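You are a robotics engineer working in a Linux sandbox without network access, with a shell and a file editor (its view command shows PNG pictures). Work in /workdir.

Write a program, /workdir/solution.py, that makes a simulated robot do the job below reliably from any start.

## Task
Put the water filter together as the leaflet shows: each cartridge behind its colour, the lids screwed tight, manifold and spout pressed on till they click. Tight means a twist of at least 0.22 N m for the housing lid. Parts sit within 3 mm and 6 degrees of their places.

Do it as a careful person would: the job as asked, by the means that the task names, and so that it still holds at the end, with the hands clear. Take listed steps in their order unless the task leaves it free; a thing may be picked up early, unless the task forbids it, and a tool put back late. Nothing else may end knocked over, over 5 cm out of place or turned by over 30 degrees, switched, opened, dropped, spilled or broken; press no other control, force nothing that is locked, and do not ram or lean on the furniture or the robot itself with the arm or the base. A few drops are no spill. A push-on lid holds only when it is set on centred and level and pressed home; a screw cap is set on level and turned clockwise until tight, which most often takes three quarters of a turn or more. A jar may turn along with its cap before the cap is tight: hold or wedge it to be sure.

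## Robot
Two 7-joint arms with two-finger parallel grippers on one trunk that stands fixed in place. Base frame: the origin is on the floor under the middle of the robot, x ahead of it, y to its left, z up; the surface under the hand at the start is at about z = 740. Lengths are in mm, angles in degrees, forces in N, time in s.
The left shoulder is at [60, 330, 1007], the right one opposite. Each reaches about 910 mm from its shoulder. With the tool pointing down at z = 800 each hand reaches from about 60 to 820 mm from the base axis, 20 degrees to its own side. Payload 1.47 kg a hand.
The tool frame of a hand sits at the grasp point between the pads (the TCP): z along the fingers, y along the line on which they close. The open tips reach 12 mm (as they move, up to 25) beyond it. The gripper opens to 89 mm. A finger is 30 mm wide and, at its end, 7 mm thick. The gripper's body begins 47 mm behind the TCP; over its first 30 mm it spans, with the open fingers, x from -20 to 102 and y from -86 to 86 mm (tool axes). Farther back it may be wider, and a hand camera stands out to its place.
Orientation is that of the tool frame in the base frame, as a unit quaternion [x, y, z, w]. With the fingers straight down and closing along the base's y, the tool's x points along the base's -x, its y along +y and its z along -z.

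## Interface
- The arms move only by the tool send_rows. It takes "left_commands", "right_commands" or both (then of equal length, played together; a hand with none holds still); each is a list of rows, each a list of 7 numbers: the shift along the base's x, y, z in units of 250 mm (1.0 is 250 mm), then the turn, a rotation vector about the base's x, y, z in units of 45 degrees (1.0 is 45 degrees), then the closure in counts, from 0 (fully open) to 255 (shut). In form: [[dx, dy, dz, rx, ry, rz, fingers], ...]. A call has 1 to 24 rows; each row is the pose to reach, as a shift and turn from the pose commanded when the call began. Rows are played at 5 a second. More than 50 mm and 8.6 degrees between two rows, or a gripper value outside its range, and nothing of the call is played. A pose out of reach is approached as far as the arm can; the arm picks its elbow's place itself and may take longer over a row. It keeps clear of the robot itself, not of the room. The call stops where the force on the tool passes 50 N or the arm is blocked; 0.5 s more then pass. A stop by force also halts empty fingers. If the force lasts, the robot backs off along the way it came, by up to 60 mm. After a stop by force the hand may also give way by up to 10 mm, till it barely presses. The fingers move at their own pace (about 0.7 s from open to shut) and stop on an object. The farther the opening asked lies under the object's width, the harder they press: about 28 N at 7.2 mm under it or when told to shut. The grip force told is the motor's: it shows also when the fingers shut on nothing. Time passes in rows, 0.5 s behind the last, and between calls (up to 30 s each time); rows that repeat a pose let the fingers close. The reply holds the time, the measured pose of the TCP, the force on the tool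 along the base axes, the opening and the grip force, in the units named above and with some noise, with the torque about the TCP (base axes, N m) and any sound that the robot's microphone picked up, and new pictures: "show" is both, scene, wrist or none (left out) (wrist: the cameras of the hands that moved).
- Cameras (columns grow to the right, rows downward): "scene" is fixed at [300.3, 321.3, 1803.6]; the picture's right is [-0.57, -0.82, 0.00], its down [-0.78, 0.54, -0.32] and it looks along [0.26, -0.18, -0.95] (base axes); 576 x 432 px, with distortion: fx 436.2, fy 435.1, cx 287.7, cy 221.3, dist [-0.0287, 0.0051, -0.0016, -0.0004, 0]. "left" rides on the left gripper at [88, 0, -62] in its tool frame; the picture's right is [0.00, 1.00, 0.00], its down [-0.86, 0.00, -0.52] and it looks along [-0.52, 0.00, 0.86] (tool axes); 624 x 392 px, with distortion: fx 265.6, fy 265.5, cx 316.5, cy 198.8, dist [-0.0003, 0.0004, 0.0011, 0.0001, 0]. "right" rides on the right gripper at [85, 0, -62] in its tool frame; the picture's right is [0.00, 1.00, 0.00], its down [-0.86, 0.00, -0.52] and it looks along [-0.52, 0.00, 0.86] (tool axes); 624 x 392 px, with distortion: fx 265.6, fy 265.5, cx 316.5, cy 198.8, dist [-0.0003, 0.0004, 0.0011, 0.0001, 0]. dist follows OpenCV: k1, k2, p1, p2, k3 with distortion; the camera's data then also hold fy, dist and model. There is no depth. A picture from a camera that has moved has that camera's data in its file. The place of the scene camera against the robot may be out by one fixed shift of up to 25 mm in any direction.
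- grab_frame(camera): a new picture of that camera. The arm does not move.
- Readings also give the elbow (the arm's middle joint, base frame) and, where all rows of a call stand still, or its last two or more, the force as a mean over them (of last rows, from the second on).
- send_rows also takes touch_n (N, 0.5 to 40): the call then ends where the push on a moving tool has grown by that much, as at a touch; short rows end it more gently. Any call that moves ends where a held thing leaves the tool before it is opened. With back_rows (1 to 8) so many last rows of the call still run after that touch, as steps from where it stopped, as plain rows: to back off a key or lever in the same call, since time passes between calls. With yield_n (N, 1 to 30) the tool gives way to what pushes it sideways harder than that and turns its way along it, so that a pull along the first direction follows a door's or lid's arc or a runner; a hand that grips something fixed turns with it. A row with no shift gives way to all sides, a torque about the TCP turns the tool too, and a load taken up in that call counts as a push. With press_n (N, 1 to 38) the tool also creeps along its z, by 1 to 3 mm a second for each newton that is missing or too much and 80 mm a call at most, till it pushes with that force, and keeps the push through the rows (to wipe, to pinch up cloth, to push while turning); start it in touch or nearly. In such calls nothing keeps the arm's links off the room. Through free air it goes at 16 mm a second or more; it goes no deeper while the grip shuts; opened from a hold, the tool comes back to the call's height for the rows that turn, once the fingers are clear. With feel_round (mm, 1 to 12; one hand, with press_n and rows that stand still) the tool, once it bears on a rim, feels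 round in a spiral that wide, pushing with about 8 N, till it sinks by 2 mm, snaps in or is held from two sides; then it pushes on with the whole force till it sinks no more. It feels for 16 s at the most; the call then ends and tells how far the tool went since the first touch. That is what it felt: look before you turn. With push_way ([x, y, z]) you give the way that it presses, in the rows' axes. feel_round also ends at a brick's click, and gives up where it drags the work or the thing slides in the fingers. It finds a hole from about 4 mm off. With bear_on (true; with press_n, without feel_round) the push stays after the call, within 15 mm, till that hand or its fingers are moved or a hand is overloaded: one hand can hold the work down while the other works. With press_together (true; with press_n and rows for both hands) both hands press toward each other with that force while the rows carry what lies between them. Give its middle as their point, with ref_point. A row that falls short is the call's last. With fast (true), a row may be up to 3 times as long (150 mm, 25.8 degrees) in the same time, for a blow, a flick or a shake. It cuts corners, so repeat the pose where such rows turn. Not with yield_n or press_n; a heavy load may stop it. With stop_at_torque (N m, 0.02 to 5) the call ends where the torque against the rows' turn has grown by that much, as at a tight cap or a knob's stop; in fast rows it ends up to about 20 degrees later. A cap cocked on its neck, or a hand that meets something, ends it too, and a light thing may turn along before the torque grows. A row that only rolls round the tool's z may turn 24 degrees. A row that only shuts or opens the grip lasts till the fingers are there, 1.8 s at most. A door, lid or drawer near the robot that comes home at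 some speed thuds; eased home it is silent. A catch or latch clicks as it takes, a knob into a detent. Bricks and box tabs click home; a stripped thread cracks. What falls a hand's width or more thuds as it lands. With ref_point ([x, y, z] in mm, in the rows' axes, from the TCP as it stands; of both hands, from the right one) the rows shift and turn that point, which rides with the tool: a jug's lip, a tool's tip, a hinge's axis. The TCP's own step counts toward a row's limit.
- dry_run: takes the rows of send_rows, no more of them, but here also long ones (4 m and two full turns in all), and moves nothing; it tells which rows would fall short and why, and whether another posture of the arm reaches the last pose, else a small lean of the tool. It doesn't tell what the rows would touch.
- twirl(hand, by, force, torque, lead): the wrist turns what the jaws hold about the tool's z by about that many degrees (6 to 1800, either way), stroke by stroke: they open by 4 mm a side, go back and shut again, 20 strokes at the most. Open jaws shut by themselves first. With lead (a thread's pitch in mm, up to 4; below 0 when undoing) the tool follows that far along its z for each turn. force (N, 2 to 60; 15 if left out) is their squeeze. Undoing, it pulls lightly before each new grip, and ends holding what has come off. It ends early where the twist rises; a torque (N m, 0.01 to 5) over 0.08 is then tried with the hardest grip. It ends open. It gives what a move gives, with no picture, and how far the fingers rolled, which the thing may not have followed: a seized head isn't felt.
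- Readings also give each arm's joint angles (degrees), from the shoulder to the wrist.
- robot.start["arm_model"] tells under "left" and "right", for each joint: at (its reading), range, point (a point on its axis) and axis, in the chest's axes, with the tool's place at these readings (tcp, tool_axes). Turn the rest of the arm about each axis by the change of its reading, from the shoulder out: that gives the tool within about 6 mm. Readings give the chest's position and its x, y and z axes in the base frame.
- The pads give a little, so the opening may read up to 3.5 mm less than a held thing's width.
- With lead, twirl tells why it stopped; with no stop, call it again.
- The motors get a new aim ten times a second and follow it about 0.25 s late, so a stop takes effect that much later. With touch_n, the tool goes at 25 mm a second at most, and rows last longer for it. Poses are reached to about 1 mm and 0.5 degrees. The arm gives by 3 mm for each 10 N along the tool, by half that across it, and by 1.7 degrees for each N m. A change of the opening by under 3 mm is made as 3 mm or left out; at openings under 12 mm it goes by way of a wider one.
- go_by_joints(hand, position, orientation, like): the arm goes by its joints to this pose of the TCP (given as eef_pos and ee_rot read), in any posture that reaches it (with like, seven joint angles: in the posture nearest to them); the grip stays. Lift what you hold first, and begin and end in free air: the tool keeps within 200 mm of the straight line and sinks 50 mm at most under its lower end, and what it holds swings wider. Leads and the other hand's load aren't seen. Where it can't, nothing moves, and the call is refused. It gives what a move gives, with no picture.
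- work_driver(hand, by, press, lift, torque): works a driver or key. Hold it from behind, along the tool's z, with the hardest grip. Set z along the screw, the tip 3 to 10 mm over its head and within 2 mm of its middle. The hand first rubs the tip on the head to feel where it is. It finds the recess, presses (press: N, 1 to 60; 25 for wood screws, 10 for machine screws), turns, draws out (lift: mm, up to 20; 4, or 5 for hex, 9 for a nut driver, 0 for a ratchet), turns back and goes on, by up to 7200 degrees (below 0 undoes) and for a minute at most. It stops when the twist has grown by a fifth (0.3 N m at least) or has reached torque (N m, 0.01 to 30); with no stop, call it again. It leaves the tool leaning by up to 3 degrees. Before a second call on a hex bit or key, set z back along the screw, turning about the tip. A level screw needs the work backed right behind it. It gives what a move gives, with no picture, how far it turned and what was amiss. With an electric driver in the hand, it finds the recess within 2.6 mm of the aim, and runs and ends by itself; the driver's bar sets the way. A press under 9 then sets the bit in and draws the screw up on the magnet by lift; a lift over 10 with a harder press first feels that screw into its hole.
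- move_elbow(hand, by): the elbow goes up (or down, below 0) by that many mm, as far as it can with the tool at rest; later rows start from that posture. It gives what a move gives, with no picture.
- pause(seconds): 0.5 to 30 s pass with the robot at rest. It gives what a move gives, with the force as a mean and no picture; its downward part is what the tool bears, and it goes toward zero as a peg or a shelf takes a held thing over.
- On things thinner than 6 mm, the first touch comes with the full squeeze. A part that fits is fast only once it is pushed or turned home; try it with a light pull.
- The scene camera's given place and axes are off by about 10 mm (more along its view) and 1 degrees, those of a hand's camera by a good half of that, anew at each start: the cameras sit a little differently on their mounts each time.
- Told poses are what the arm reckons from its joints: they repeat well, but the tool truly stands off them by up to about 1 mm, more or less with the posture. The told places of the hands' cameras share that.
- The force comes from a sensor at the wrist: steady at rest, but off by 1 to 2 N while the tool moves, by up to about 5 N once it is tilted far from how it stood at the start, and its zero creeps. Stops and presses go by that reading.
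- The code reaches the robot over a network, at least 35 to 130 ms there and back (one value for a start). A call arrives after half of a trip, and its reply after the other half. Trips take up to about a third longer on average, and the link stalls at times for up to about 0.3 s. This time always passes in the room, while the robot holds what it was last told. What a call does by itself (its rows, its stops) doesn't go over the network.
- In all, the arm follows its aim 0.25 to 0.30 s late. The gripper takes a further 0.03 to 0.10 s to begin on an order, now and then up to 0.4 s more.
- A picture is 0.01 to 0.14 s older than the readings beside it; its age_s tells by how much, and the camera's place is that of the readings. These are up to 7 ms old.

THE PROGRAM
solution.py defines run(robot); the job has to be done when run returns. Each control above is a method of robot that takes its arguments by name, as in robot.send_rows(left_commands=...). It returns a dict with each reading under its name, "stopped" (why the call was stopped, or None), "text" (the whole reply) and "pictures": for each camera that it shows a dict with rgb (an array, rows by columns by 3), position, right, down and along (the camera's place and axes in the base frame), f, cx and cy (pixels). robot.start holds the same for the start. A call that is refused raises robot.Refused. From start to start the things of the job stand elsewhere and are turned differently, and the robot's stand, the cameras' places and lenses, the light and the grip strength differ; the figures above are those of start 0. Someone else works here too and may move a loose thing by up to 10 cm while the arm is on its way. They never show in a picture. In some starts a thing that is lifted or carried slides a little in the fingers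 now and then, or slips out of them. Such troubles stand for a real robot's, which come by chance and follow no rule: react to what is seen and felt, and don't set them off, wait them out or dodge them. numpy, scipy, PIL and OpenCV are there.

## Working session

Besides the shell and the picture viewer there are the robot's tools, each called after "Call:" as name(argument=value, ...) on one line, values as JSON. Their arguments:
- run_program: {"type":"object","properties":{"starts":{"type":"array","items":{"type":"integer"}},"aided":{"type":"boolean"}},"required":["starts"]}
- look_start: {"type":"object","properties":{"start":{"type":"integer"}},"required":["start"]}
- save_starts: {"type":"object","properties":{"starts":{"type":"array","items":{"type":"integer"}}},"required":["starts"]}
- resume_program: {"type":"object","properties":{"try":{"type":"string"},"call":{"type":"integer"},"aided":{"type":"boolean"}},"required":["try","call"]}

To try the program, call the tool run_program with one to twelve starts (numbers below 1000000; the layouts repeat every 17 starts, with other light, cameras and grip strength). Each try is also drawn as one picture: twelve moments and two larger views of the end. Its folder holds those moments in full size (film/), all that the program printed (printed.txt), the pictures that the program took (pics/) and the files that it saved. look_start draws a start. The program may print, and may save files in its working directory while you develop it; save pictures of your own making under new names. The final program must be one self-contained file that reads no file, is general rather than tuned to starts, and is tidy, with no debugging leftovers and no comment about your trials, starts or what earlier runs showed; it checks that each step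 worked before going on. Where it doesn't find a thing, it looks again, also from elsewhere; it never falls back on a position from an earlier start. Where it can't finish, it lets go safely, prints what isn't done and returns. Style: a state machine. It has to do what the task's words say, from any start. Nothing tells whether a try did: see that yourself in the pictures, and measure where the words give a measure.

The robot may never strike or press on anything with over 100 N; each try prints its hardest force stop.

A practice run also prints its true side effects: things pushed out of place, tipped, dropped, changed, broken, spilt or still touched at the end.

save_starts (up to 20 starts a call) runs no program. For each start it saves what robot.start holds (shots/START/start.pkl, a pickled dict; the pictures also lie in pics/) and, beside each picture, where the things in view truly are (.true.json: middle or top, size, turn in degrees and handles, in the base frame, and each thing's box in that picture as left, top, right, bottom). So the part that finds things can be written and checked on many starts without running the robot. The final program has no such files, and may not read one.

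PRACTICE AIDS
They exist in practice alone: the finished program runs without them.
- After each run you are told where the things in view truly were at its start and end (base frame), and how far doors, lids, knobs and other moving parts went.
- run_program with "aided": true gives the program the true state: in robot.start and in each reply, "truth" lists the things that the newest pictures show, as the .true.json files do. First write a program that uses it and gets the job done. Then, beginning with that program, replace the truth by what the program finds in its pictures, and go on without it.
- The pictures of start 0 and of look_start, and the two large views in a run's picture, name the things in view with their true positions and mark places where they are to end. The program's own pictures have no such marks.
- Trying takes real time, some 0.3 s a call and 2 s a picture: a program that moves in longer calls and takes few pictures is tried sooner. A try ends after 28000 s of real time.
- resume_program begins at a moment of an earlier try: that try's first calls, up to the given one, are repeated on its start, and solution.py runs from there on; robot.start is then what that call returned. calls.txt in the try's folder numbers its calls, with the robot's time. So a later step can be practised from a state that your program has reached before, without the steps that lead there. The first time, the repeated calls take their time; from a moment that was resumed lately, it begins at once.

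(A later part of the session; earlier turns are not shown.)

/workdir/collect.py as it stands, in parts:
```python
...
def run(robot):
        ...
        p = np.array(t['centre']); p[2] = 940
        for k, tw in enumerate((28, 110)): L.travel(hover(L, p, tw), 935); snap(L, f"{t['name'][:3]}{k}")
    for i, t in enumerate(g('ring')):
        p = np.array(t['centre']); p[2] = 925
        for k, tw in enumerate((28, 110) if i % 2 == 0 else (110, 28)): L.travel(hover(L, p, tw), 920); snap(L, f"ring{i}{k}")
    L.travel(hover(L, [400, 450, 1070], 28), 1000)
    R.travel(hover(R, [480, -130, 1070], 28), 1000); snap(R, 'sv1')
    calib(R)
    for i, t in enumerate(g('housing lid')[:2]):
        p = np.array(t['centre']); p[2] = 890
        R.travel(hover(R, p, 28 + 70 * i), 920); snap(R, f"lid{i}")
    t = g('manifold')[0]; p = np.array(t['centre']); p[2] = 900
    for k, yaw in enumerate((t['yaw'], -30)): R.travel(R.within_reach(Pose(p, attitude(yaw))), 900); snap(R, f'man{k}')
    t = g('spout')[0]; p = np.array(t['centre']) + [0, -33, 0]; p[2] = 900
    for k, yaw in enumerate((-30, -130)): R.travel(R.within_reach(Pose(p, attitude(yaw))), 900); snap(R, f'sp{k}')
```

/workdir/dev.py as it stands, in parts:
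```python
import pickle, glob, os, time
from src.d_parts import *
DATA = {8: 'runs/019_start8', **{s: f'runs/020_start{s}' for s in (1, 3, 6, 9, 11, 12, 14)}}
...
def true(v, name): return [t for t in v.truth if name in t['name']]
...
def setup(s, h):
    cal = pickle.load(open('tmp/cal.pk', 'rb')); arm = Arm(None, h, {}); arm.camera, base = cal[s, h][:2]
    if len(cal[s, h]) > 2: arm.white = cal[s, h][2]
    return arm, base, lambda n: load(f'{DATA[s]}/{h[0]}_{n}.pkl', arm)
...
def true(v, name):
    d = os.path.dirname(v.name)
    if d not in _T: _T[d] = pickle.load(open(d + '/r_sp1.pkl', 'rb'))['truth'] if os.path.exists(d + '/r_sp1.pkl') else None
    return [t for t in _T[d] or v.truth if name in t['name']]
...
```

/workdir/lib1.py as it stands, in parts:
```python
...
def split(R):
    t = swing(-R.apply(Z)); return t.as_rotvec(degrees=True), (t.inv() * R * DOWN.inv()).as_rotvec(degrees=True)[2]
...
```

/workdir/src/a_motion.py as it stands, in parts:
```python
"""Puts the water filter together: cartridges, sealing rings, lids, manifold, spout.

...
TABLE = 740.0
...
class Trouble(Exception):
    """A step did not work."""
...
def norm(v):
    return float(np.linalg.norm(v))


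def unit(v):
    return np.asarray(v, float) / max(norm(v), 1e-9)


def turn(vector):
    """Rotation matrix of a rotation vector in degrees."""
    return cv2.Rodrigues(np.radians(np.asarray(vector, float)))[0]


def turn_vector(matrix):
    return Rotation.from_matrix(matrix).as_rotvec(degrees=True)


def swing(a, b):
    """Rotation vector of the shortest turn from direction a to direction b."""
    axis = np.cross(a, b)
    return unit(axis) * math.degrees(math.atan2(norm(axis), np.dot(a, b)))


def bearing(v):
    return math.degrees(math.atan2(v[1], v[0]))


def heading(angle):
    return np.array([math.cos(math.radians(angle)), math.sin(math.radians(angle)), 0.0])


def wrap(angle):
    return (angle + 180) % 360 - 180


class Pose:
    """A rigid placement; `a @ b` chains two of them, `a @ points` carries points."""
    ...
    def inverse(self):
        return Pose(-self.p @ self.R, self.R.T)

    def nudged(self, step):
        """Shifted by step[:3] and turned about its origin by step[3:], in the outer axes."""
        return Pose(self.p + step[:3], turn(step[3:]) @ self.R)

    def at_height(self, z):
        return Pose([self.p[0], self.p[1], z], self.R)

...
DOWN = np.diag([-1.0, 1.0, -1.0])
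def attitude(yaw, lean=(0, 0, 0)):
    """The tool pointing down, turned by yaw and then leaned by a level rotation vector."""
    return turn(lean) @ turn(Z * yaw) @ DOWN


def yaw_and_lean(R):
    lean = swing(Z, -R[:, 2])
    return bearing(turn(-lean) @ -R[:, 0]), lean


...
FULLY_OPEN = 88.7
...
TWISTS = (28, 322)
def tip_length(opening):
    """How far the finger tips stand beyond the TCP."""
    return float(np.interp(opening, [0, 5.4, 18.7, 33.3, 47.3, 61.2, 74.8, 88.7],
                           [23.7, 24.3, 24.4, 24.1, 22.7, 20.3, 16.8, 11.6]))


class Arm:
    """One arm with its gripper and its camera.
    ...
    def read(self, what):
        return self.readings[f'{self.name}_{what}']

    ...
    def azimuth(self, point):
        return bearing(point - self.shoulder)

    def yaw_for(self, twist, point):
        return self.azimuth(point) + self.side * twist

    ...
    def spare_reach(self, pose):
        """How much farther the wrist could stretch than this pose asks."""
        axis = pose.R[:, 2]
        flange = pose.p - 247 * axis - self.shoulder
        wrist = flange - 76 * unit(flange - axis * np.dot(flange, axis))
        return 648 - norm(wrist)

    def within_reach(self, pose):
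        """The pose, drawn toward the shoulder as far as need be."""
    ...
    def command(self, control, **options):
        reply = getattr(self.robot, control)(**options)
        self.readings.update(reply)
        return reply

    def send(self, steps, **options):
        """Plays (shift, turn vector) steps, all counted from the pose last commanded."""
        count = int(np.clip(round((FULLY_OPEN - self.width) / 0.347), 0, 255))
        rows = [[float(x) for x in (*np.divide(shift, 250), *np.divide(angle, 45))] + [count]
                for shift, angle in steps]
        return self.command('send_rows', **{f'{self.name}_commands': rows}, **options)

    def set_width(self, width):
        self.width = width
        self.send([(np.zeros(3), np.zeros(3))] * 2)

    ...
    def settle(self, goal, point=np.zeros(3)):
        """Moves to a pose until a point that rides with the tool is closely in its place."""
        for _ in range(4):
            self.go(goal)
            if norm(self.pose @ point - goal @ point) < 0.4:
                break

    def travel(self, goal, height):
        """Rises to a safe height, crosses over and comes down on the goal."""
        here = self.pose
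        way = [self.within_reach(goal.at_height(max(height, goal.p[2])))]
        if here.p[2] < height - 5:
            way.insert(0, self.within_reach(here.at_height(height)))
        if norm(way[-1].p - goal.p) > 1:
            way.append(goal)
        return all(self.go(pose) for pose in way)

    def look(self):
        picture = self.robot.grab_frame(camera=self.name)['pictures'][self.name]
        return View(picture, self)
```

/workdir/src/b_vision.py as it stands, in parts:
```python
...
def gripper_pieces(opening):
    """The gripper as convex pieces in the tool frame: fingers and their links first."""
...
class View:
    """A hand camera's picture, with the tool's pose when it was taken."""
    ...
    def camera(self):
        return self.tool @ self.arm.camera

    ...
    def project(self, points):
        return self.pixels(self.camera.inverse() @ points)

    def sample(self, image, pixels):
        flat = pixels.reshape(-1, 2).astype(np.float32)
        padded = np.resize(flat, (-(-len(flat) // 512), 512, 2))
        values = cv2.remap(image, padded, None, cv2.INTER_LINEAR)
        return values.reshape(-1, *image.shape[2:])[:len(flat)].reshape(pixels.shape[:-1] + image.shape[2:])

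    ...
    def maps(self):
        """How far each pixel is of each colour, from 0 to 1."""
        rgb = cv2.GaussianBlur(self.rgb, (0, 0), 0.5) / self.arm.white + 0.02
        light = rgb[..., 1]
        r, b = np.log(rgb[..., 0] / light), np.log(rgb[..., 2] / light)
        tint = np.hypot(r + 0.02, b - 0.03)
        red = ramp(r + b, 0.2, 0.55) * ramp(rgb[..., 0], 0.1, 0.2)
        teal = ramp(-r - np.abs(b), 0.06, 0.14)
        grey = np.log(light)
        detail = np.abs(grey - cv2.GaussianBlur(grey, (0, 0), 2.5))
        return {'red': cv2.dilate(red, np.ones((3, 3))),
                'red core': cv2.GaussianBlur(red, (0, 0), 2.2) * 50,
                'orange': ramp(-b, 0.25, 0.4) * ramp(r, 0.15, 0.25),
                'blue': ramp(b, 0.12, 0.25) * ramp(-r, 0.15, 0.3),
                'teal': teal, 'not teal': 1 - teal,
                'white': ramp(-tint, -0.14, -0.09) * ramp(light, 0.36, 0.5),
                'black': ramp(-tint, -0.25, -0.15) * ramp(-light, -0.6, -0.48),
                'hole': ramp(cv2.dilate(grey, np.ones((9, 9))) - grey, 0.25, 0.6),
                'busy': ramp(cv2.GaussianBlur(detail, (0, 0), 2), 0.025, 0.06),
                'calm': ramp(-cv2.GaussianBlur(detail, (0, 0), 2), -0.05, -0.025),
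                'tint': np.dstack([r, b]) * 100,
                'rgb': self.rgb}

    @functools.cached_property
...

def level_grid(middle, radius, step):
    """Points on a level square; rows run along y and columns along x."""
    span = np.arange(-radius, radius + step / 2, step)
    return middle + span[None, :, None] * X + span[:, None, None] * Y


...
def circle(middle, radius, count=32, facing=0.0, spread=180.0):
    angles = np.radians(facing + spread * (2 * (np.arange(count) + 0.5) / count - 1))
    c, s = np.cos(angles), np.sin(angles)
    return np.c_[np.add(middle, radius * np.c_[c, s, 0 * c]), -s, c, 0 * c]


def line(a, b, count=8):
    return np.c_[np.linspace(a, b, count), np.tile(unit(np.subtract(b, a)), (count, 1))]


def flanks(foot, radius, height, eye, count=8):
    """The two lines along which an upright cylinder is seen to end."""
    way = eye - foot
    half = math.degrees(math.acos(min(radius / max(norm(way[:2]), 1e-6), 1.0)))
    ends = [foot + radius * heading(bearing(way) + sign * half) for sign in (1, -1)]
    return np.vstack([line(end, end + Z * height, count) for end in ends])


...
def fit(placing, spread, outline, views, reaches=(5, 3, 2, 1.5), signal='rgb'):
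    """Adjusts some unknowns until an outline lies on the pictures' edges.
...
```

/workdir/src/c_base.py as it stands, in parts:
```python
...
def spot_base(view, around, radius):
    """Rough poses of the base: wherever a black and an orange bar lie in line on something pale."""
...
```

View /workdir/tmp/a.png

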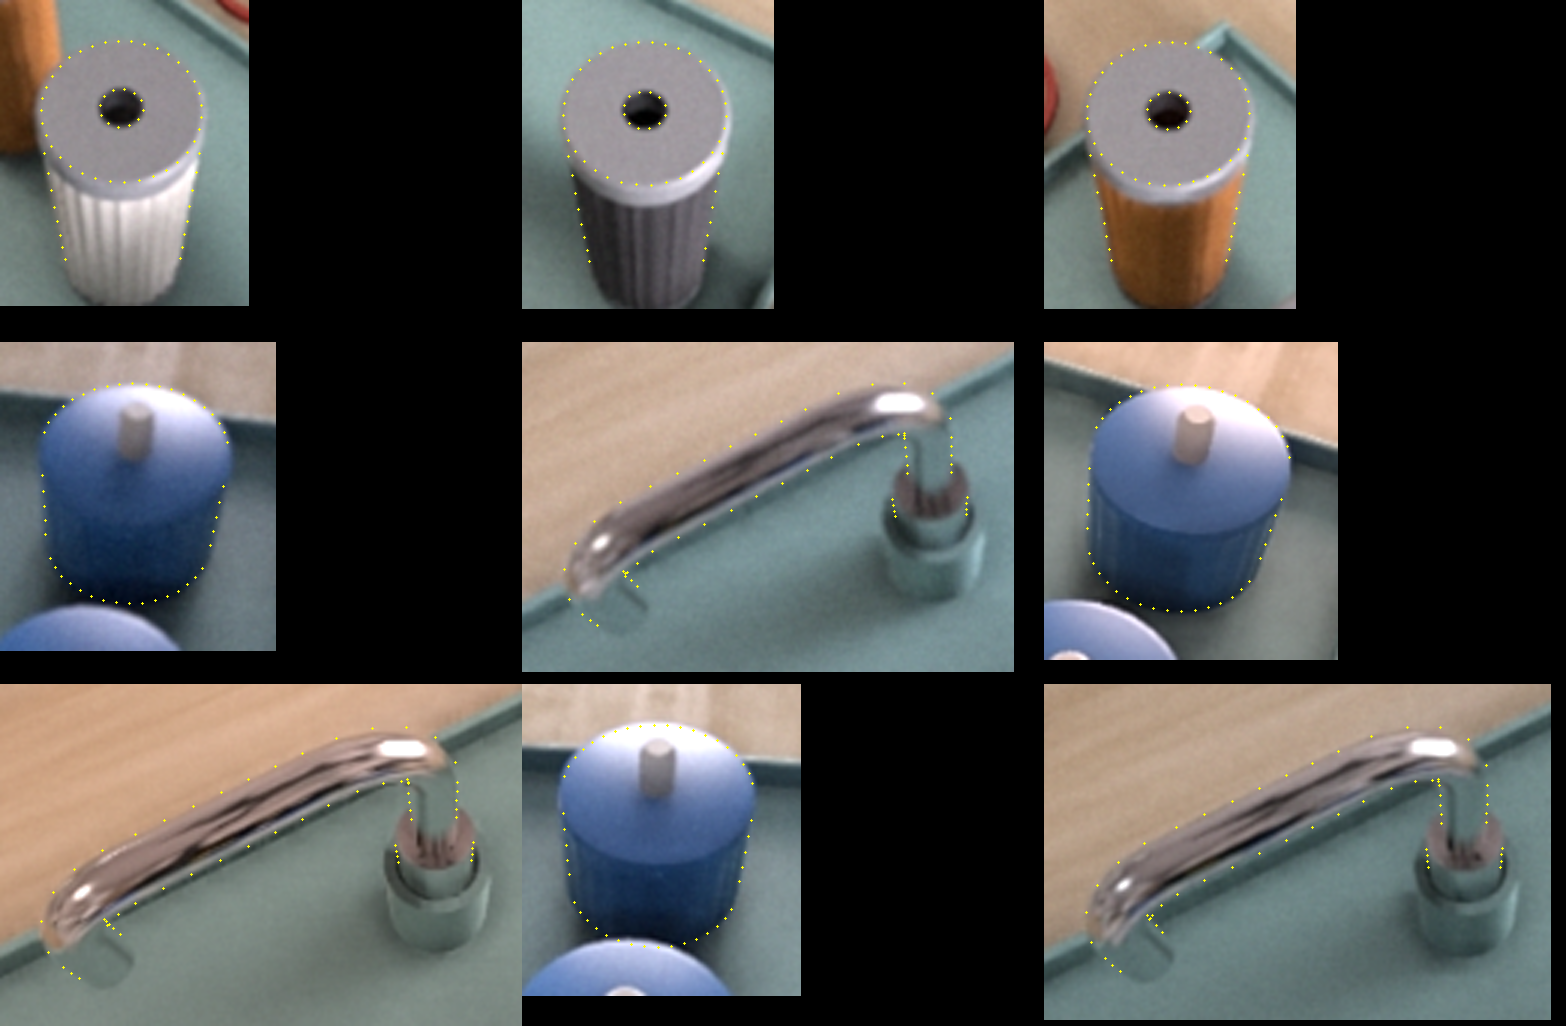

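```bash
cd /workdir && python - <<'EOF'
s=open('src/b_vision.py').read()
s=s.replace("""                'tint': np.dstack([r, b]) * 100,
                'rgb': self.rgb}""","""                'tint': np.dstack([r, b]) * 100,
                'vivid': (self.rgb / self.arm.white) @ np.float32([[80, 300, 0], [80, -300, -300], [80, 0, 300]]),
                'rgb': self.rgb}""")
open('src/b_vision.py','w').write(s)
s=open('src/a_motion.py').read()
s=s[:s.index("    def travel(self")]+'''    def lower(self, goal, force, stride=2.0):
        """Feels its way to a pose; gives the distance that was left when it met something."""
        for _ in range(3):
            before = self.pose.p
            if self.go(goal, stride, touch=force) or norm(self.pose.p - before) < 0.7:
                break
        return norm(goal.p - self.pose.p)

    def press(self):
        """Pushes down until something clicks, steering against side forces; then eases off."""
        start, rest = self.pose.p, self.force
        inward = -heading(self.azimuth(start))
        pushed, clicked = np.zeros(3), False
        for _ in range(24):
            force = self.force - rest
            if clicked or norm(force) > 44 or start[2] - self.pose.p[2] > 9:
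                break
            step = force * [0.4, 0.4, 0] + 0.43 * inward - 3 * Z
            reply = self.send([(step, np.zeros(3))] * 2)
            pushed += step
            clicked = any(sound in str(reply.get('heard')) for sound in ('snap', 'click'))
            if reply['stopped']:
                return clicked
        self.send([(self.pose.p - start - pushed, np.zeros(3))] * 2)
        return clicked

    def look(self):
        picture = self.robot.grab_frame(camera=self.name)['pictures'][self.name]
        return View(picture, self)
'''
s=s.replace("    def look(self):\n        picture = self.robot.grab_frame(camera=self.name)['pictures'][self.name]\n        return View(picture, self)\n","").rstrip()+"\n"
open('src/a_motion.py','w').write(s)
s=open('src/b_vision.py').read()
s=s.replace('''def level_grid(''','''def look(arm):
    return View(arm.robot.grab_frame(camera=arm.name)['pictures'][arm.name], arm)


def level_grid(''')
open('src/b_vision.py','w').write(s)
EOF
cat > src/d_parts.py <<'EOF'
from src.c_base import *  # dev


# ---------------------------------------------------------------------------------------------
# The loose things
# ---------------------------------------------------------------------------------------------

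TRAY_FLOOR, TRAY_RIM = TABLE + 6, TABLE + 16


def spots(*outlines):
    return np.vstack(outlines)[:, :3]


def resting(tip, height, axis=Y):
    """A way to rest: tipped about a level axis, with the origin at a height."""
    return Pose(Z * height, turn(axis * tip))


def agreement(views, colour, points):
    """For each row of points, how far those of them that are in sight show a colour."""
    sight, shown = 0, 0
    for view in views:
        at = view.project(points)
        clear = view.sample(view.clear, at)
        sight, shown = sight + clear.sum(1), shown + (clear * view.sample(view.maps[colour], at)).sum(1)
    return shown / np.maximum(sight, 0.6 * points.shape[1])


class Thing:
    """What a thing looks like.

    rests: the ways in which it may lie. probes: the colours that points of it show, the first
    point being its anchor. spread: how far a fit may move it from where a search put it.
    """
    grid_step, yaw_step = 3.0, 30
    signal = 'vivid'
    spread = (4, 4, 4, 0, 0, 0)
    good_fit = 0.5

    def search(self, views, middle, radius, rests=None):
        """Poses near a place at which the colours fit this thing, the likeliest first."""
        grid = level_grid(np.array([middle[0], middle[1], 0.0]), radius, self.grid_step).reshape(-1, 3)
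        (key, anchor), *probes = self.probes
        hits = []
        for rest in rests or self.rests:
            rest = rest + (rest @ anchor[0]) * [-1, -1, 0]
            first = agreement(views, key, grid[:, None] + rest @ anchor)
            for yaw in range(0, 360, self.yaw_step):
                pose = Pose(R=turn(Z * yaw)) @ rest
                places, score = grid[first > 0.45], first[first > 0.45] ** 0.3
                for colour, points in probes:
                    if len(places):
                        score = score * agreement(views, colour, places[:, None] + pose @ points)
                        places, score = places[score > 0.35], score[score > 0.35]
                hits += [(score[k], pose + places[k]) for k in np.argsort(-score)[:100]]
        best = []
        for _, pose in sorted(hits, key=lambda hit: -hit[0])[:3000]:
            if len(best) < 8 and all(norm((pose.p - other.p)[:2]) > 15 for other in best):
                best.append(pose)
        return best

    def refine(self, pose, views, spread=None):
        return refine(pose, spread or self.spread, self.outline, views, signal=self.signal)

    def is_genuine(self, pose, views):
        return True

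    def locate(self, views, guesses):
        """The guesses that are borne out, fitted, the best first."""
        found = []
        for pose, quality in sorted((self.refine(pose, views) for pose in guesses), key=lambda fitted: -fitted[1]):
            if (quality > self.good_fit and self.is_genuine(pose, views)
                    and all(norm(pose.p - other.p) > 30 for other in found)):
                found.append(pose)
        return found


class Tray(Thing):
    half = 134.5
    rests = (resting(0, TABLE),)
    grid_step, yaw_step = 7.0, 4
    signal = 'tint'
    spread = (5, 5, 0, 0, 0, 2)
    good_fit = 0.4

    def __init__(self):
        def square(half):
            edge = spots(line([-105, half, 10], [105, half, 10], 6))
            return np.vstack([edge @ turn(Z * angle) for angle in range(0, 360, 90)])
        self.probes = (('teal', [(-40, -40, 6)]), ('teal', square(124)), ('not teal', square(147)))

    def outline(self, eye):
        parts = []
        for angle in range(0, 360, 90):
            out, along = heading(angle), heading(angle + 90)
            middle = out * self.half + Z * (0 if eye @ out > self.half else 16)
            parts.append(line(middle - 120 * along, middle + 120 * along, 16))
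        return np.vstack(parts)


class Part(Thing):
    """A part of the filter: how it is gripped and where it belongs.

    bulk: balls (x, y, z, radius) that fill it. width: its width in the fingers, which come at it
    opened to `gape` and reach down to `tips_at`. lift: how far it is raised straight up. slack:
    how it may shift in the fingers. seat: its height above the table when it is set on, which it
    comes to from `entry`; home: its height when it is fast.
    """
    spins = range(0, 360, 15)
    leans = (0, 8, -8, 16, -16, 24, -24, 32, -32)
    round = True
    slack = (3, 0, 3, 0, 4, 0)

    def grips(self, pose, arm):
        """Tool poses that grip it, each with a cost."""
        pad = tip_length(self.width) - 8
        for spin, lean in itertools.product(self.spins, self.leans):
            R = turn(Z * spin) @ turn(Y * lean) @ DOWN
            angle = math.radians(abs(lean))
            middle = Z * (self.tips_at + 8 * math.cos(angle) + 15 * math.sin(angle))
            yield pose @ Pose(middle - pad * R[:, 2], R), abs(lean)

    def held_outline(self, eye):
        return self.outline(eye)

    def seated_outline(self, eye):
        return self.outline(eye)


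class Cartridge(Part):
    rests = (resting(0, TABLE + 3),)
    bulk = np.array([(0, 0, z, 18.5) for z in (18.5, 40, 60, 81.5)])
    width, gape, tips_at, lift = 36.4, 56, 85, 120
    entry, seat, home = NECK_TOP, 30.0, 30.0

    def __init__(self, colour):
        self.name, self.colour = f'{colour} cartridge', colour
        self.cap = spots(circle(Z * 100, 12, 8))
        self.probes = (('hole', [(0, 0, 100)]), ('white', self.cap), (colour, self.side(0)))

    @staticmethod
    def side(facing):
        return spots(*(circle(Z * z, 18, 3, facing, 45) for z in (25, 50, 75)))

    def is_genuine(self, pose, views):
        """Tells the colours apart by how light the body is beside its own cap."""
        view = views[0]
        facing = bearing(pose.inverse() @ view.camera.p)
        cap, body = (np.median(view.sample(view.rgb, view.project(pose @ points)), 0) / view.arm.white
                     for points in (self.cap, self.side(facing)))
        colour = 'orange' if body[0] > 1.6 * body[2] else 'white' if body[1] > 0.7 * cap[1] else 'black'
        return colour == self.colour

    def seated_outline(self, eye):
        return np.vstack([circle(Z * 100, 18.2, 24, bearing(eye) + 180, 105), circle(Z * 100.5, 4.65, 12)])

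    def outline(self, eye):
        return np.vstack([self.seated_outline(eye), flanks(Z * 10, 17.9, 75, eye)])

    def held_outline(self, eye):
        return np.vstack([circle(Z * 100.5, 4.65, 12), flanks(Z * 10, 17.9, 60, eye, 12),
                          circle([0, 0, 0], 18.3, 14, bearing(eye), 60)])


class Ring(Part):
    name = 'sealing ring'
    radius = 25.85
    rests = (resting(0, TABLE + 2.5), resting(0, TRAY_FLOOR + 2.5), resting(-10, TABLE + 13),
             resting(-22, TABLE + 13), resting(-22, TABLE + 18), resting(-32, TABLE + 15))
    wall = spots(circle([0, 0, 0], radius, 24))
    probes = (('red', [(radius, 0, 0)]), ('red', wall[::2]))
    yaw_step = 15
    signal = 'red core'
    spread = (4, 4, 4, 8, 8, 0)
    good_fit = 0.6
    bulk = np.c_[wall, np.full(len(wall), 2.5)]
    width, gape, lift = 8.6, 21, 30
    slack = (1, 0.3, 1.5, 12, 12, 2)
    entry, seat, home = 132.5, 132.5, FLANGE_TOP + 1.5

    def outline(self, eye):
        return circle([0, 0, 0], self.radius, 48)

    def grips(self, pose, arm):
        """One finger inside the ring and one outside, since a grip round it only squashes it."""
        normal, tip = pose.R[:, 2], tip_length(self.gape)
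        inward = heading(arm.azimuth(pose.p) + 180)
        ups = [normal] + [unit(Z + inward * slope) for slope in (0.15, 0.3, 0.45)]
        ups += [unit(normal + Z), Z] if pose.tilt > 5 else []
        arc = np.radians(np.arange(-32, 33, 4))
        for spin, up, depth in itertools.product(self.spins, ups, (2.5, 4, 6, 8)):
            out, along = pose.R @ heading(spin), pose.R @ heading(spin + 90)
            wall = pose.p + self.radius * (np.outer(np.cos(arc), out) + np.outer(np.sin(arc), along))
            across = unit(np.cross(up, along))
            tips = pose.p + self.radius * out - depth * up
            gripped = np.mean((wall - tips) @ up > 2.3)
            twisted = abs(math.degrees(math.asin(across @ normal)))
            if gripped > 0.55 and twisted < 22:
                cost = 30 * (1 - gripped) + twisted + norm(swing(up, normal)) + 2 * abs(depth - 4)
                for y in (across, -across):
                    yield Pose(tips + tip * up, np.c_[np.cross(up, y), y, -up]), cost


class Lid(Part):
    name = 'lid'
    rests = (resting(0, TRAY_FLOOR),)
    probes = (('white', [(0, 0, 49)]), ('blue', spots(circle(Z * 38, 21, 10, 0, 110))),
              ('blue', spots(circle(Z * 8, 27, 5, 0, 50))))
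    bulk = np.array([(0, 0, 26, 28)])
    width, gape, tips_at, lift = 56.1, 72, 13, 62
    entry, seat, home = NECK_TOP, 107.8, 100.0

    def outline(self, eye):
        facing = bearing(eye)
        return np.vstack([circle([0, 0, 0], 28, 14, facing, 60), circle(Z * 37, 28, 32),
                          flanks(Z * 5, 28, 27, eye, 4), flanks(Z * 43, 4.9, 6, eye, 3)])


class Manifold(Part):
    name = 'manifold'
    rests = (resting(0, TRAY_FLOOR),)
    probes = (('blue', [(-14, 0, 28)]), ('blue', [(-66.5, 0, 28), (38.5, 0, 28)]),
              ('white', [(x, y, 28) for x in (-100, -46, 6, 60, 80) for y in (-6, 0, 6)]))
    yaw_step = 2
    spread = (4, 4, 4, 0, 0, 2)
    bulk = np.array([(x, 0, 16, 14) for x in range(-115, 116, 23)] + [(115, 0, 31, 11)])
    spins, round = (0, 180), False
    width, gape, tips_at, lift = 24.1, 35, 9, 65
    entry, seat, home = 153.0, 143.0, 141.0

    def outline(self, eye):
        parts = [circle([115, 0, 41.5], 6.3, 12)]
        for side in (1, -1):
            z = 13 if side * eye[1] > 12 else 28
            parts.append(line([-110, 11.85 * side, z], [100, 11.85 * side, z], 14))
            for x in (-57.8, -5.25, 47.3):
                parts += [line([x - 28, 1.72 * side, 28], [x - 15, 1.72 * side, 28], 3),
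                          line([x - 10, 4.7 * side, 28], [x - 4, 1.9 * side, 28], 3),
                          line([x - 11.9, 3 * side, 28], [x - 11.9, 4 * side, 28], 2),
                          line([x - 30, 0.2 * side, 28], [x - 30, 0.6 * side, 28], 2)]
        return np.vstack(parts)


def spout_tube():
    """The middle line of the spout's tube, which bends toward its own x."""
    def bend(x, z, radius, facing):
        return circle([x, z, 0], radius, 5, facing, 45)[:, [0, 2, 1, 3, 5, 4]]
    return np.vstack([line([0, 0, 54], [0, 0, 70], 5), bend(20, 72, 20, 135),
                      line([23, 0, 92], [53, 0, 92], 7), bend(56, 78, 14, 45),
                      line([70, 0, 76], [70, 0, 69], 3)])


class Spout(Part):
    name = 'spout'
    tube = spout_tube()
    holder = Pose([29, 90, 6], turn(Z * 180))
    spread = (2, 2, 1, 1, 1, 3)
    good_fit = 0.4
    bulk = np.vstack([np.c_[tube[::2, :3], np.full(len(tube[::2]), 5.5)], [(0, 0, 9, 9), (0, 0, 35, 10)]])
    spins, leans, round = (0, 180), (0, 8, -8, 16, -16), False
    width, gape, tips_at, lift = 9.9, 30, 46, 42
    entry, seat, home = 183.0, 170.0, 169.0

    def outline(self, eye):
        aside = np.cross(self.tube[:, 3:], eye - self.tube[:, :3])
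        aside = np.c_[5 * aside / np.linalg.norm(aside, axis=1, keepdims=True), 0 * aside]
        return np.vstack([self.tube + aside, self.tube - aside, circle(Z * 45, 9, 16)])
EOF
cat > src/e_plan.py <<'EOF'
from src.d_parts import *  # dev


# ---------------------------------------------------------------------------------------------
# Keeping clear
# ---------------------------------------------------------------------------------------------
# An obstacle is an upright block with rounded corners: x, y, yaw, half length, half width, radius, top.

def block(pose, x, y, half_length, half_width, top, radius=0.0):
    return [*(pose @ [x, y, 0])[:2], bearing(pose.R[:, 0]), half_length, half_width, radius, top]


def tray_blocks(tray, rails):
    blocks = [block(tray, 0, 0, 133, 133, TRAY_FLOOR)]
    for side in (133, -133):
        blocks += [block(tray, side, 0, 2, 135, TRAY_RIM), block(tray, 0, side, 135, 2, TRAY_RIM)]
    if rails:
        blocks += [block(tray, 0, y, 114, 2.5, TRAY_FLOOR + 8) for y in (-35, -75)]
    return blocks


def base_blocks(base):
    return ([block(base, 0, -2, 146, 56, TABLE + 34), block(base, RISER_X, AXIS_Y, 0, 0, TABLE + 157, 7)]
            + [block(base, x, AXIS_Y, 0, 0, TABLE + NECK_TOP, 30) for x in SLOTS])


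def part_blocks(part, pose):
    return [[x, y, 0, 0, 0, radius, z + 1.15 * radius]
            for (x, y, z), radius in zip(pose @ part.bulk[:, :3], part.bulk[:, 3])]


def side_gaps(blocks, points):
    """The level distance of each point from each block."""
    x, y, yaw, half_length, half_width, radius, _ = np.transpose(blocks)
    dx, dy = points[:, :1] - x, points[:, 1:2] - y
    c, s = np.cos(np.radians(yaw)), np.sin(np.radians(yaw))
    return np.hypot(np.maximum(np.abs(dx * c + dy * s) - half_length, 0),
                    np.maximum(np.abs(dy * c - dx * s) - half_width, 0)) - radius


def ground(blocks, points, margin=0.0):
    """The height of whatever lies under each point."""
    return np.where(side_gaps(blocks, points) <= margin, np.array(blocks)[:, 6], TABLE).max(1)


def room(blocks, points):
    """How far the points stay beside all blocks that reach up to them."""
    points = points[points[:, 2] < max(block[6] for block in blocks)]
    if not len(points):
        return 50.0
    if points[:, 2].min() < TABLE - 0.3:
        return 0.0
    high = np.array(blocks)[:, 6] > points[:, 2:] + 0.3
    return float(np.where(high, side_gaps(blocks, points), 50.0).min())


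@functools.lru_cache
def gripper_points(opening):
    """Points all over the gripper's lower parts, in the tool frame."""
    points = []
    for k, piece in enumerate(gripper_pieces(opening)):
        for a, b in itertools.combinations(piece, 2):
            points.append(np.linspace(a, b, 2 + int(norm(a - b) / (4 if k in (0, 3) else 12))))
    points = np.unique(np.vstack(points).round(1), axis=0)
    return points[points[:, 2] > -125]


def in_range(arm, tool):
    return arm.spare_reach(tool) >= 0 and TWISTS[0] - 0.5 <= arm.twist(tool) <= TWISTS[1]
EOF
cat > src/f_job.py <<'EOF'
from src.e_plan import *  # dev


# ---------------------------------------------------------------------------------------------
# The job
# ---------------------------------------------------------------------------------------------

LOOKOUT_HEIGHT = 1070.0
LOOKOUTS = {'left': ((430, 330), (520, 520), (430, 110), (600, 330), (360, 560), (600, 100)),
            'right': ((480, -130), (400, -330), (450, 60), (600, -280))}
LID_TORQUE = 0.32
TRIES = 8


class Step:
    """One part to be put at one place of the base."""

    def __init__(self, part, x, spin=0.0):
        self.part, self.x, self.spin = part, x, spin
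        self.tries, self.done = 0, False

    def __str__(self):
        return self.part.name + (f' on housing {SLOTS.index(self.x) + 1}' if self.x in SLOTS else '')

    def place(self, base, height, spin=0.0):
        return base @ Pose([self.x, AXIS_Y, height], turn(Z * (self.spin + spin)))


class Job:
    """A state machine: each state is a method that returns the next one."""

    def __init__(self, robot):
        readings = dict(robot.start)
        self.left, self.right = Arm(robot, 'left', readings), Arm(robot, 'right', readings)
        self.arm, self.parked = self.left, set()
        self.cartridges = [Cartridge(colour) for colour in ('white', 'black', 'orange')]
        self.ring, self.lid, self.manifold, self.spout = Ring(), Lid(), Manifold(), Spout()
        self.steps = ([Step(cartridge, x) for cartridge, x in zip(self.cartridges, SLOTS)]
                      + [Step(part, x) for part in (self.ring, self.lid) for x in SLOTS]
                      + [Step(self.manifold, RISER_X - 115), Step(self.spout, RISER_X, -90)])
        self.step = self.steps[0]
        self.bases = {}             # the base's pose as each arm sees it
        self.trays = {}             # the trays' poses, by the arm on whose side they stand
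        self.loose = {step.part: [] for step in self.steps}
        self.views = []             # the latest pictures of the part to be picked
        self.chosen = None          # that part's pose
        self.held = None            # its pose in the tool while it is in the fingers
        self.shunned = []           # grips that have failed on it

    def run(self):
        state = self.survey
        while state:
            try:
                state = state()
            except Trouble as trouble:
                print(f'{self.step}: {trouble}')
                state = self.recover

    # ----- what is known of the table -----

    @property
    def part(self):
        return self.step.part

    @property
    def base(self):
        return self.bases.get(self.arm) or next(iter(self.bases.values()))

    def furniture(self):
        """Obstacles other than the loose parts."""
        blocks = base_blocks(self.base)
        for arm, tray in self.trays.items():
            blocks += tray_blocks(tray, rails=arm is self.left)
        for step in self.steps:
            if step.done:
                blocks += part_blocks(step.part, step.place(self.base, step.part.home))
        return blocks

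    def obstacles(self, but=None):
        blocks = self.furniture()
        for part, poses in self.loose.items():
            for pose in poses:
                if pose is not but:
                    blocks += part_blocks(part, pose)
        return blocks

    def grounded(self, part, pose):
        """A fitted pose, set right on what carries the part."""
        if part is self.spout:
            return pose
        if part is not self.ring:
            return pose.at_height(ground(self.furniture(), pose.p[None])[0])
        if pose.tilt < 3.5:
            pose = Pose(pose.p)
        wall = pose @ part.outline(None)[:, :3]
        above = np.min(wall[:, 2] - 2.5 - ground(self.furniture(), wall, 0.5))
        return pose + Z * -np.clip(above, -3, 3)

    def note(self, part, views, middle, radius):
        """Looks for a part in some pictures, and keeps what is found in place of older sightings."""
        if part is self.spout:
            guesses = [tray @ part.holder for tray in self.trays.values()]
        else:
            guesses = part.search(views, middle, radius)
        found = [self.grounded(part, pose) for pose in part.locate(views, guesses)]
        self.loose[part] = found + [pose for pose in self.loose[part]
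                                    if all(norm(pose.p - new.p) > 30 for new in found)]
        return found

    def note_tray(self, views):
        """Finds the tray on the working arm's side of the base."""
        tray = Tray()
        middle = self.base @ [-310 * self.arm.side, 0, 0]
        for pose in tray.locate(views, tray.search(views, middle, 170))[:1]:
            quarters = round((bearing(self.base.R[:, 0]) - bearing(pose.R[:, 0])) / 90)
            self.trays[self.arm] = pose @ Pose(R=turn(Z * 90 * quarters))

    # ----- getting about -----

    def check_hold(self):
        if self.held and abs(self.arm.opening - self.part.width) > 0.45 * self.part.width:
            self.held = None
            raise Trouble('it slipped out of the fingers')

    def go(self, goal):
        arrived = self.arm.go(goal)
        self.check_hold()
        if not arrived or norm(self.arm.pose.p - goal.p) > 12:
            raise Trouble('the arm did not get through')

    def safe_height(self, *tools):
        """The least height at which the hand and its load pass over all that is near their way."""
        if not self.bases:
            return 1000.0
        points = gripper_points(round(self.arm.width if self.held is None else self.part.width))
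        if self.held:
            points = np.vstack([points, self.held @ self.part.bulk[:, :3] + np.outer(self.part.bulk[:, 3], Z)])
        hang = max(-np.min(points @ tool.R[2]) for tool in tools)
        way = np.linspace(tools[0].p, tools[-1].p, 20)
        return ground(self.obstacles(), way, 140 if self.held and self.part is self.manifold else 115).max() + hang + 14

    def travel(self, goal):
        """Rises clear of everything, crosses over and comes down on the goal."""
        arm, here = self.arm, self.arm.pose
        height = self.safe_height(here, goal)
        if here.p[2] < height - 4:
            self.go(arm.within_reach(here.at_height(height)))
        if goal.p[2] < height - 4:
            self.go(arm.within_reach(goal.at_height(height)))
        self.go(goal)

    def hover(self, point, twist=TWISTS[0]):
        return self.arm.within_reach(Pose(point, attitude(self.arm.yaw_for(twist, np.array(point)))))

    def park(self, arm):
        if arm not in self.parked:
            self.arm = arm
            self.travel(self.hover([330, 500 * arm.side, LOOKOUT_HEIGHT], 60))
            self.parked.add(arm)

    def use(self, arm):
        """Makes an arm the working one, with the other out of its way."""
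        self.park(self.right if arm is self.left else self.left)
        self.parked.discard(arm)
        self.arm = arm

    def look_out(self, place):
        self.arm.width = FULLY_OPEN
        self.travel(self.hover([*place, LOOKOUT_HEIGHT]))
        return look(self.arm)

    def facing_labels(self, point):
        """The yaw at which the camera stands most nearly on the side of the labels."""
        twist = wrap(self.arm.side * (bearing(self.base.R[:, 1]) - self.arm.azimuth(point)))
        return self.arm.yaw_for(max(twist, TWISTS[0] + 2), point)

    def look_at_base(self):
        """Measures the base anew from above its labels."""
        arm = self.arm
        for aside in (0, -90, 90):
            point = self.base @ [22 + aside, -20, 200]
            tool = Pose(point, attitude(self.facing_labels(point)))
            self.travel(arm.within_reach(tool.at_height(max(point[2], self.safe_height(tool)))))
            view = look(arm)
            for guess in itertools.chain([self.base], spot_base(view, self.base.p, 250)):
                base, quality = refine(guess, (4, 4, 0, 0, 0, 1.5), label_outline, [view])
                if quality > 0.55:
                    if norm(base.p - self.base.p) > 5:
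                        self.bases = {other: base for other in self.bases}
                    self.bases[arm] = base
                    return view
        raise Trouble('the base is not to be seen')

    # ----- planning -----

    def placing_tool(self, arm, held, height):
        """The handiest tool pose that holds the part over its place, or None."""
        best, facing = None, bearing(self.bases[arm].R[:, 1])
        for spin in range(0, 360, 10) if self.part.round else (0,):
            tool = self.step.place(self.bases[arm], height, spin) @ held.inverse()
            if in_range(arm, tool):
                cost = abs(wrap(yaw_and_lean(tool.R)[0] - facing)) + 3 * max(0, 15 - arm.spare_reach(tool))
                best = min(best or (math.inf,), (cost, spin, tool))
        return best and best[2]

    def plan_grip(self, arm, pose):
        """The best grip on the part for an arm, as (cost, tool pose); None if there is none."""
        part = self.part
        if part is self.lid and arm.spare_reach(Pose(self.step.place(self.base, 150).p, DOWN)) < 0:
            return None
        blocks = np.array(self.obstacles(but=pose) + [block(self.base, 0, 310, 230, 105, TABLE + 270)])
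        blocks = blocks[side_gaps(blocks, pose.p[None])[0] < 170]
        points = gripper_points(part.gape)
        options = []
        for tool, cost in part.grips(pose, arm):
            if in_range(arm, tool) and arm.spare_reach(tool + Z * part.lift) >= 0:
                cost += 0.02 * arm.twist(tool) + 0.2 * max(0, 25 - arm.spare_reach(tool))
                cost += 25 * sum(norm(tool.p - old.p) < 12 and abs(tool.R[:, 1] @ old.R[:, 1]) > 0.8
                                 for old in self.shunned)
                options.append((cost, len(options), tool))
        best = None
        for cost, _, tool in sorted(options):
            if best and cost >= best[0]:
                break
            gap = room(blocks, tool @ points) if len(blocks) else 50.0
            cost += 2 * max(0, 10 - gap)
            if gap > 1.5 and (not best or cost < best[0]) and (
                    part is self.ring or self.placing_tool(arm, tool.inverse() @ pose, part.entry + 12)):
                best = cost, tool
        return best

    # ----- states -----

    def survey(self):
        """Finds the base, calibrates both hand cameras on it and sees what lies around it."""
        for arm, parts in ((self.right, (self.lid, self.manifold, self.spout)),
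                           (self.left, (*self.cartridges, self.ring))):
            self.use(arm)
            if arm not in self.bases:
                self.bases[arm] = self.calibrate()
            views = [self.look_out(place) for place in LOOKOUTS[arm.name][:2]]
            self.note_tray(views)
            for view, part in itertools.product(views, parts):
                self.note(part, [view], self.base @ [-250 * arm.side, 0, 0], 380)
        return self.next_step

    def calibrate(self):
        arm = self.arm
        rough = list(self.bases.values())
        for place in sorted(LOOKOUTS[arm.name], key=lambda place: abs(place[1] - 100)):
            rough = rough or spot_base(self.look_out(place), [550, place[1]], 400)
        if not rough:
            raise Trouble('the base is not to be seen')
        point, ahead = rough[0] @ [22, LABEL_Y, 200], bearing(rough[0].R[:, 1])
        front = arm.yaw_for(max(wrap(arm.side * (ahead - arm.azimuth(point))), TWISTS[0]), point)
        views = []
        for yaw, rise, lean in ((front, 80, 0), (front, -5, 22), (front, 0, 0),
                                (ahead + 90 * arm.side, 0, 0), (ahead + 275 * arm.side, 0, 0)):
            tool = Pose(point + Z * rise - heading(yaw) * (25 + 2.5 * lean), attitude(yaw, -lean * heading(yaw + 90)))
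            self.go(arm.within_reach(tool))
            views.append(look(arm))
        base, quality = calibrate(arm, views, rough[0])
        if quality < 0.45:
            raise Trouble('the camera could not be calibrated')
        return base

    def next_step(self):
        for step in self.steps:
            if not step.done:
                self.step, self.shunned = step, []
                return self.find
        return self.finish

    def find(self):
        """Chooses a part and an arm for it, and looks at the part from close by."""
        plans = [(plan[0], k, arm, pose) for k, (arm, pose) in
                 enumerate(itertools.product((self.left, self.right), self.loose[self.part]))
                 if (plan := self.plan_grip(arm, pose))]
        if plans:
            _, _, arm, pose = min(plans)
        elif self.loose[self.part]:
            pose = self.loose[self.part][0]
            arm = self.left if pose.p[1] > 0 else self.right
        else:
            return self.sweep
        self.use(arm)
        arm.width = FULLY_OPEN
        point = np.array([*pose.p[:2], max(block[6] for block in part_blocks(self.part, pose)) + 90])
        point[2] = max(point[2], self.safe_height(Pose(point, DOWN)))
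        self.views = []
        for twist in (TWISTS[0], 110) if self.part in (self.ring, self.spout) else (TWISTS[0],):
            self.travel(self.hover(point, twist))
            self.views.append(look(arm))
        self.loose[self.part].remove(pose)
        found = self.note(self.part, self.views, pose.p, 140)
        if not found:
            raise Trouble('it is not where it was seen')
        self.chosen = min(found, key=lambda new: norm(new.p - pose.p))
        if norm(self.chosen.p - pose.p) > 30:
            raise Trouble('it is not where it was seen')
        return self.pick

    def sweep(self):
        """Looks all over the table for the part."""
        first = self.left if self.part in (*self.cartridges, self.ring) else self.right
        for arm in (first, self.right if first is self.left else self.left):
            self.use(arm)
            for place in LOOKOUTS[arm.name]:
                view = self.look_out(place)
                if self.part is self.spout and arm is self.right:
                    self.note_tray([view])
                if self.note(self.part, [view], [place[0] + 120, place[1]], 380):
                    return self.find
        raise Trouble('it is nowhere to be seen')

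    def pick(self):
        arm, part, pose = self.arm, self.part, self.chosen
        plan = self.plan_grip(arm, pose)
        if not plan:
            raise Trouble('there is no way to grip it')
        tool = plan[1]
        top = max(block[6] for block in part_blocks(part, pose))
        rise = Z * (top + 12 - np.min((tool @ gripper_points(part.gape))[:, 2]))
        self.travel(arm.within_reach(tool + rise))
        view = look(arm)
        if part.refine(pose, [view], (1, 1, 1, 1, 1, 1))[1] < 0.6 * part.good_fit:
            raise Trouble('it is not where it was seen')
        grip = pose.inverse() @ tool
        pose = self.grounded(part, part.refine(pose, self.views + [view])[0])
        tool = pose @ grip if part is not self.ring else tool + (pose @ grip).p - tool.p
        arm.set_width(part.gape)
        self.shunned.append(tool)
        arm.settle(tool + rise)
        if part is self.ring:
            arm.settle(tool + tool.R[:, 2] * -9)
            missing = arm.lower(tool + tool.R[:, 2] * 1.5, 2, 1.2) - 1.5
        else:
            missing = arm.lower(tool, 3, 4)
        if missing > 2.5:
            raise Trouble('the fingers met something on their way down')
        arm.set_width(0)
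        if abs(arm.opening - part.width) > 3.5:
            raise Trouble('the fingers did not close on it')
        self.held = self.centred(arm.pose.inverse() @ pose)
        self.loose[part].remove(self.chosen)
        self.go(arm.pose + Z * part.lift)
        return self.align

    def centred(self, held):
        """Where a part is in the tool once the fingers have drawn it between them."""
        if self.part is self.ring:
            return held + Y * (np.sign(held.p[1]) * 24.1 - held.p[1])
        squared = Pose(held.p, turn(swing(held.R[:, 2], unit(held.R[:, 2] * [1, 0, 1]))) @ held.R)
        if not self.part.round:
            squared.R = turn(swing(squared.R[:, 0], unit(squared.R[:, 0] * [1, 0, 1]))) @ squared.R
        return squared + Y * -held.p[1]

    def measure_hold(self, view):
        """Sees how the part sits in the fingers."""
        part, pads = self.part, Pose(Z * (tip_length(self.part.width) - 6))

        def moved(x):
            return pads.nudged(x) @ pads.inverse() @ self.held

        x, quality = fit(lambda x, _: self.arm.camera.inverse() @ moved(x), part.slack, part.held_outline,
                         [view], (8, 5, 3, 2, 2), part.signal)
        self.held = moved(x)

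    def align(self):
        """Brings the part just over its place."""
        arm, part = self.arm, self.part
        self.measure_hold(self.look_at_base())
        if part is self.ring and norm(swing(self.held.R[:, 2], -Z)) > 9:
            return self.lay_flat
        for first in (True, False):
            tool = self.placing_tool(arm, self.held, part.entry + 10)
            if not tool:
                raise Trouble('its place is out of reach')
            if first:
                self.travel(tool)
                self.measure_hold(look(arm))
        arm.settle(tool, self.held.p)
        self.check_hold()
        return self.set_on

    def lay_flat(self):
        """Lays a ring that sits askew in the fingers on a free spot, to grip it anew."""
        arm = self.arm
        tray = self.trays.get(self.left)
        if not tray:
            raise Trouble('there is no place to put it down')
        places = tray @ [(x, y, 6) for x in range(-80, 81, 20) for y in (30, 50, 70)]
        blocks = [block for block in self.obstacles() if block[6] > TRAY_FLOOR]
        place = max(places, key=lambda p: min(side_gaps(blocks, p[None]).min(), 70 + min(0, arm.spare_reach(Pose(p + Z * 60, DOWN)))))
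        tool = self.hover(place, 90)
        points = np.vstack([gripper_points(9), self.held @ self.part.wall])
        tool = tool + (place - tool @ self.held.p) * [1, 1, 0]
        tool = tool + Z * (TRAY_FLOOR + 5 - np.min((tool @ points)[:, 2]))
        self.travel(tool + Z * 15)
        arm.lower(tool, 2)
        self.let_go()
        self.loose[self.part].append(Pose(place + Z * 2.5))
        self.shunned = []
        return self.find

    def let_go(self):
        self.arm.set_width(self.part.gape)
        self.held = None
        self.go(self.arm.within_reach(self.arm.pose + Z * 30))

    def set_on(self):
        """Lowers the part onto its place; where it meets a rim, tries a little to the side."""
        arm, part = self.arm, self.part
        over = arm.pose
        seat = over + Z * (TABLE + part.seat - (over @ self.held.p)[2])
        if part is self.ring:
            arm.lower(seat + Z * -2, 2, 1.5)
            self.check_hold()
            self.let_go()
            return self.check
        inside = seat + Z * max(part.entry - part.seat - 10, -2)
        for aside in (0 * X, X, -X, Y, -Y, X + Y, -X - Y, X - Y, Y - X):
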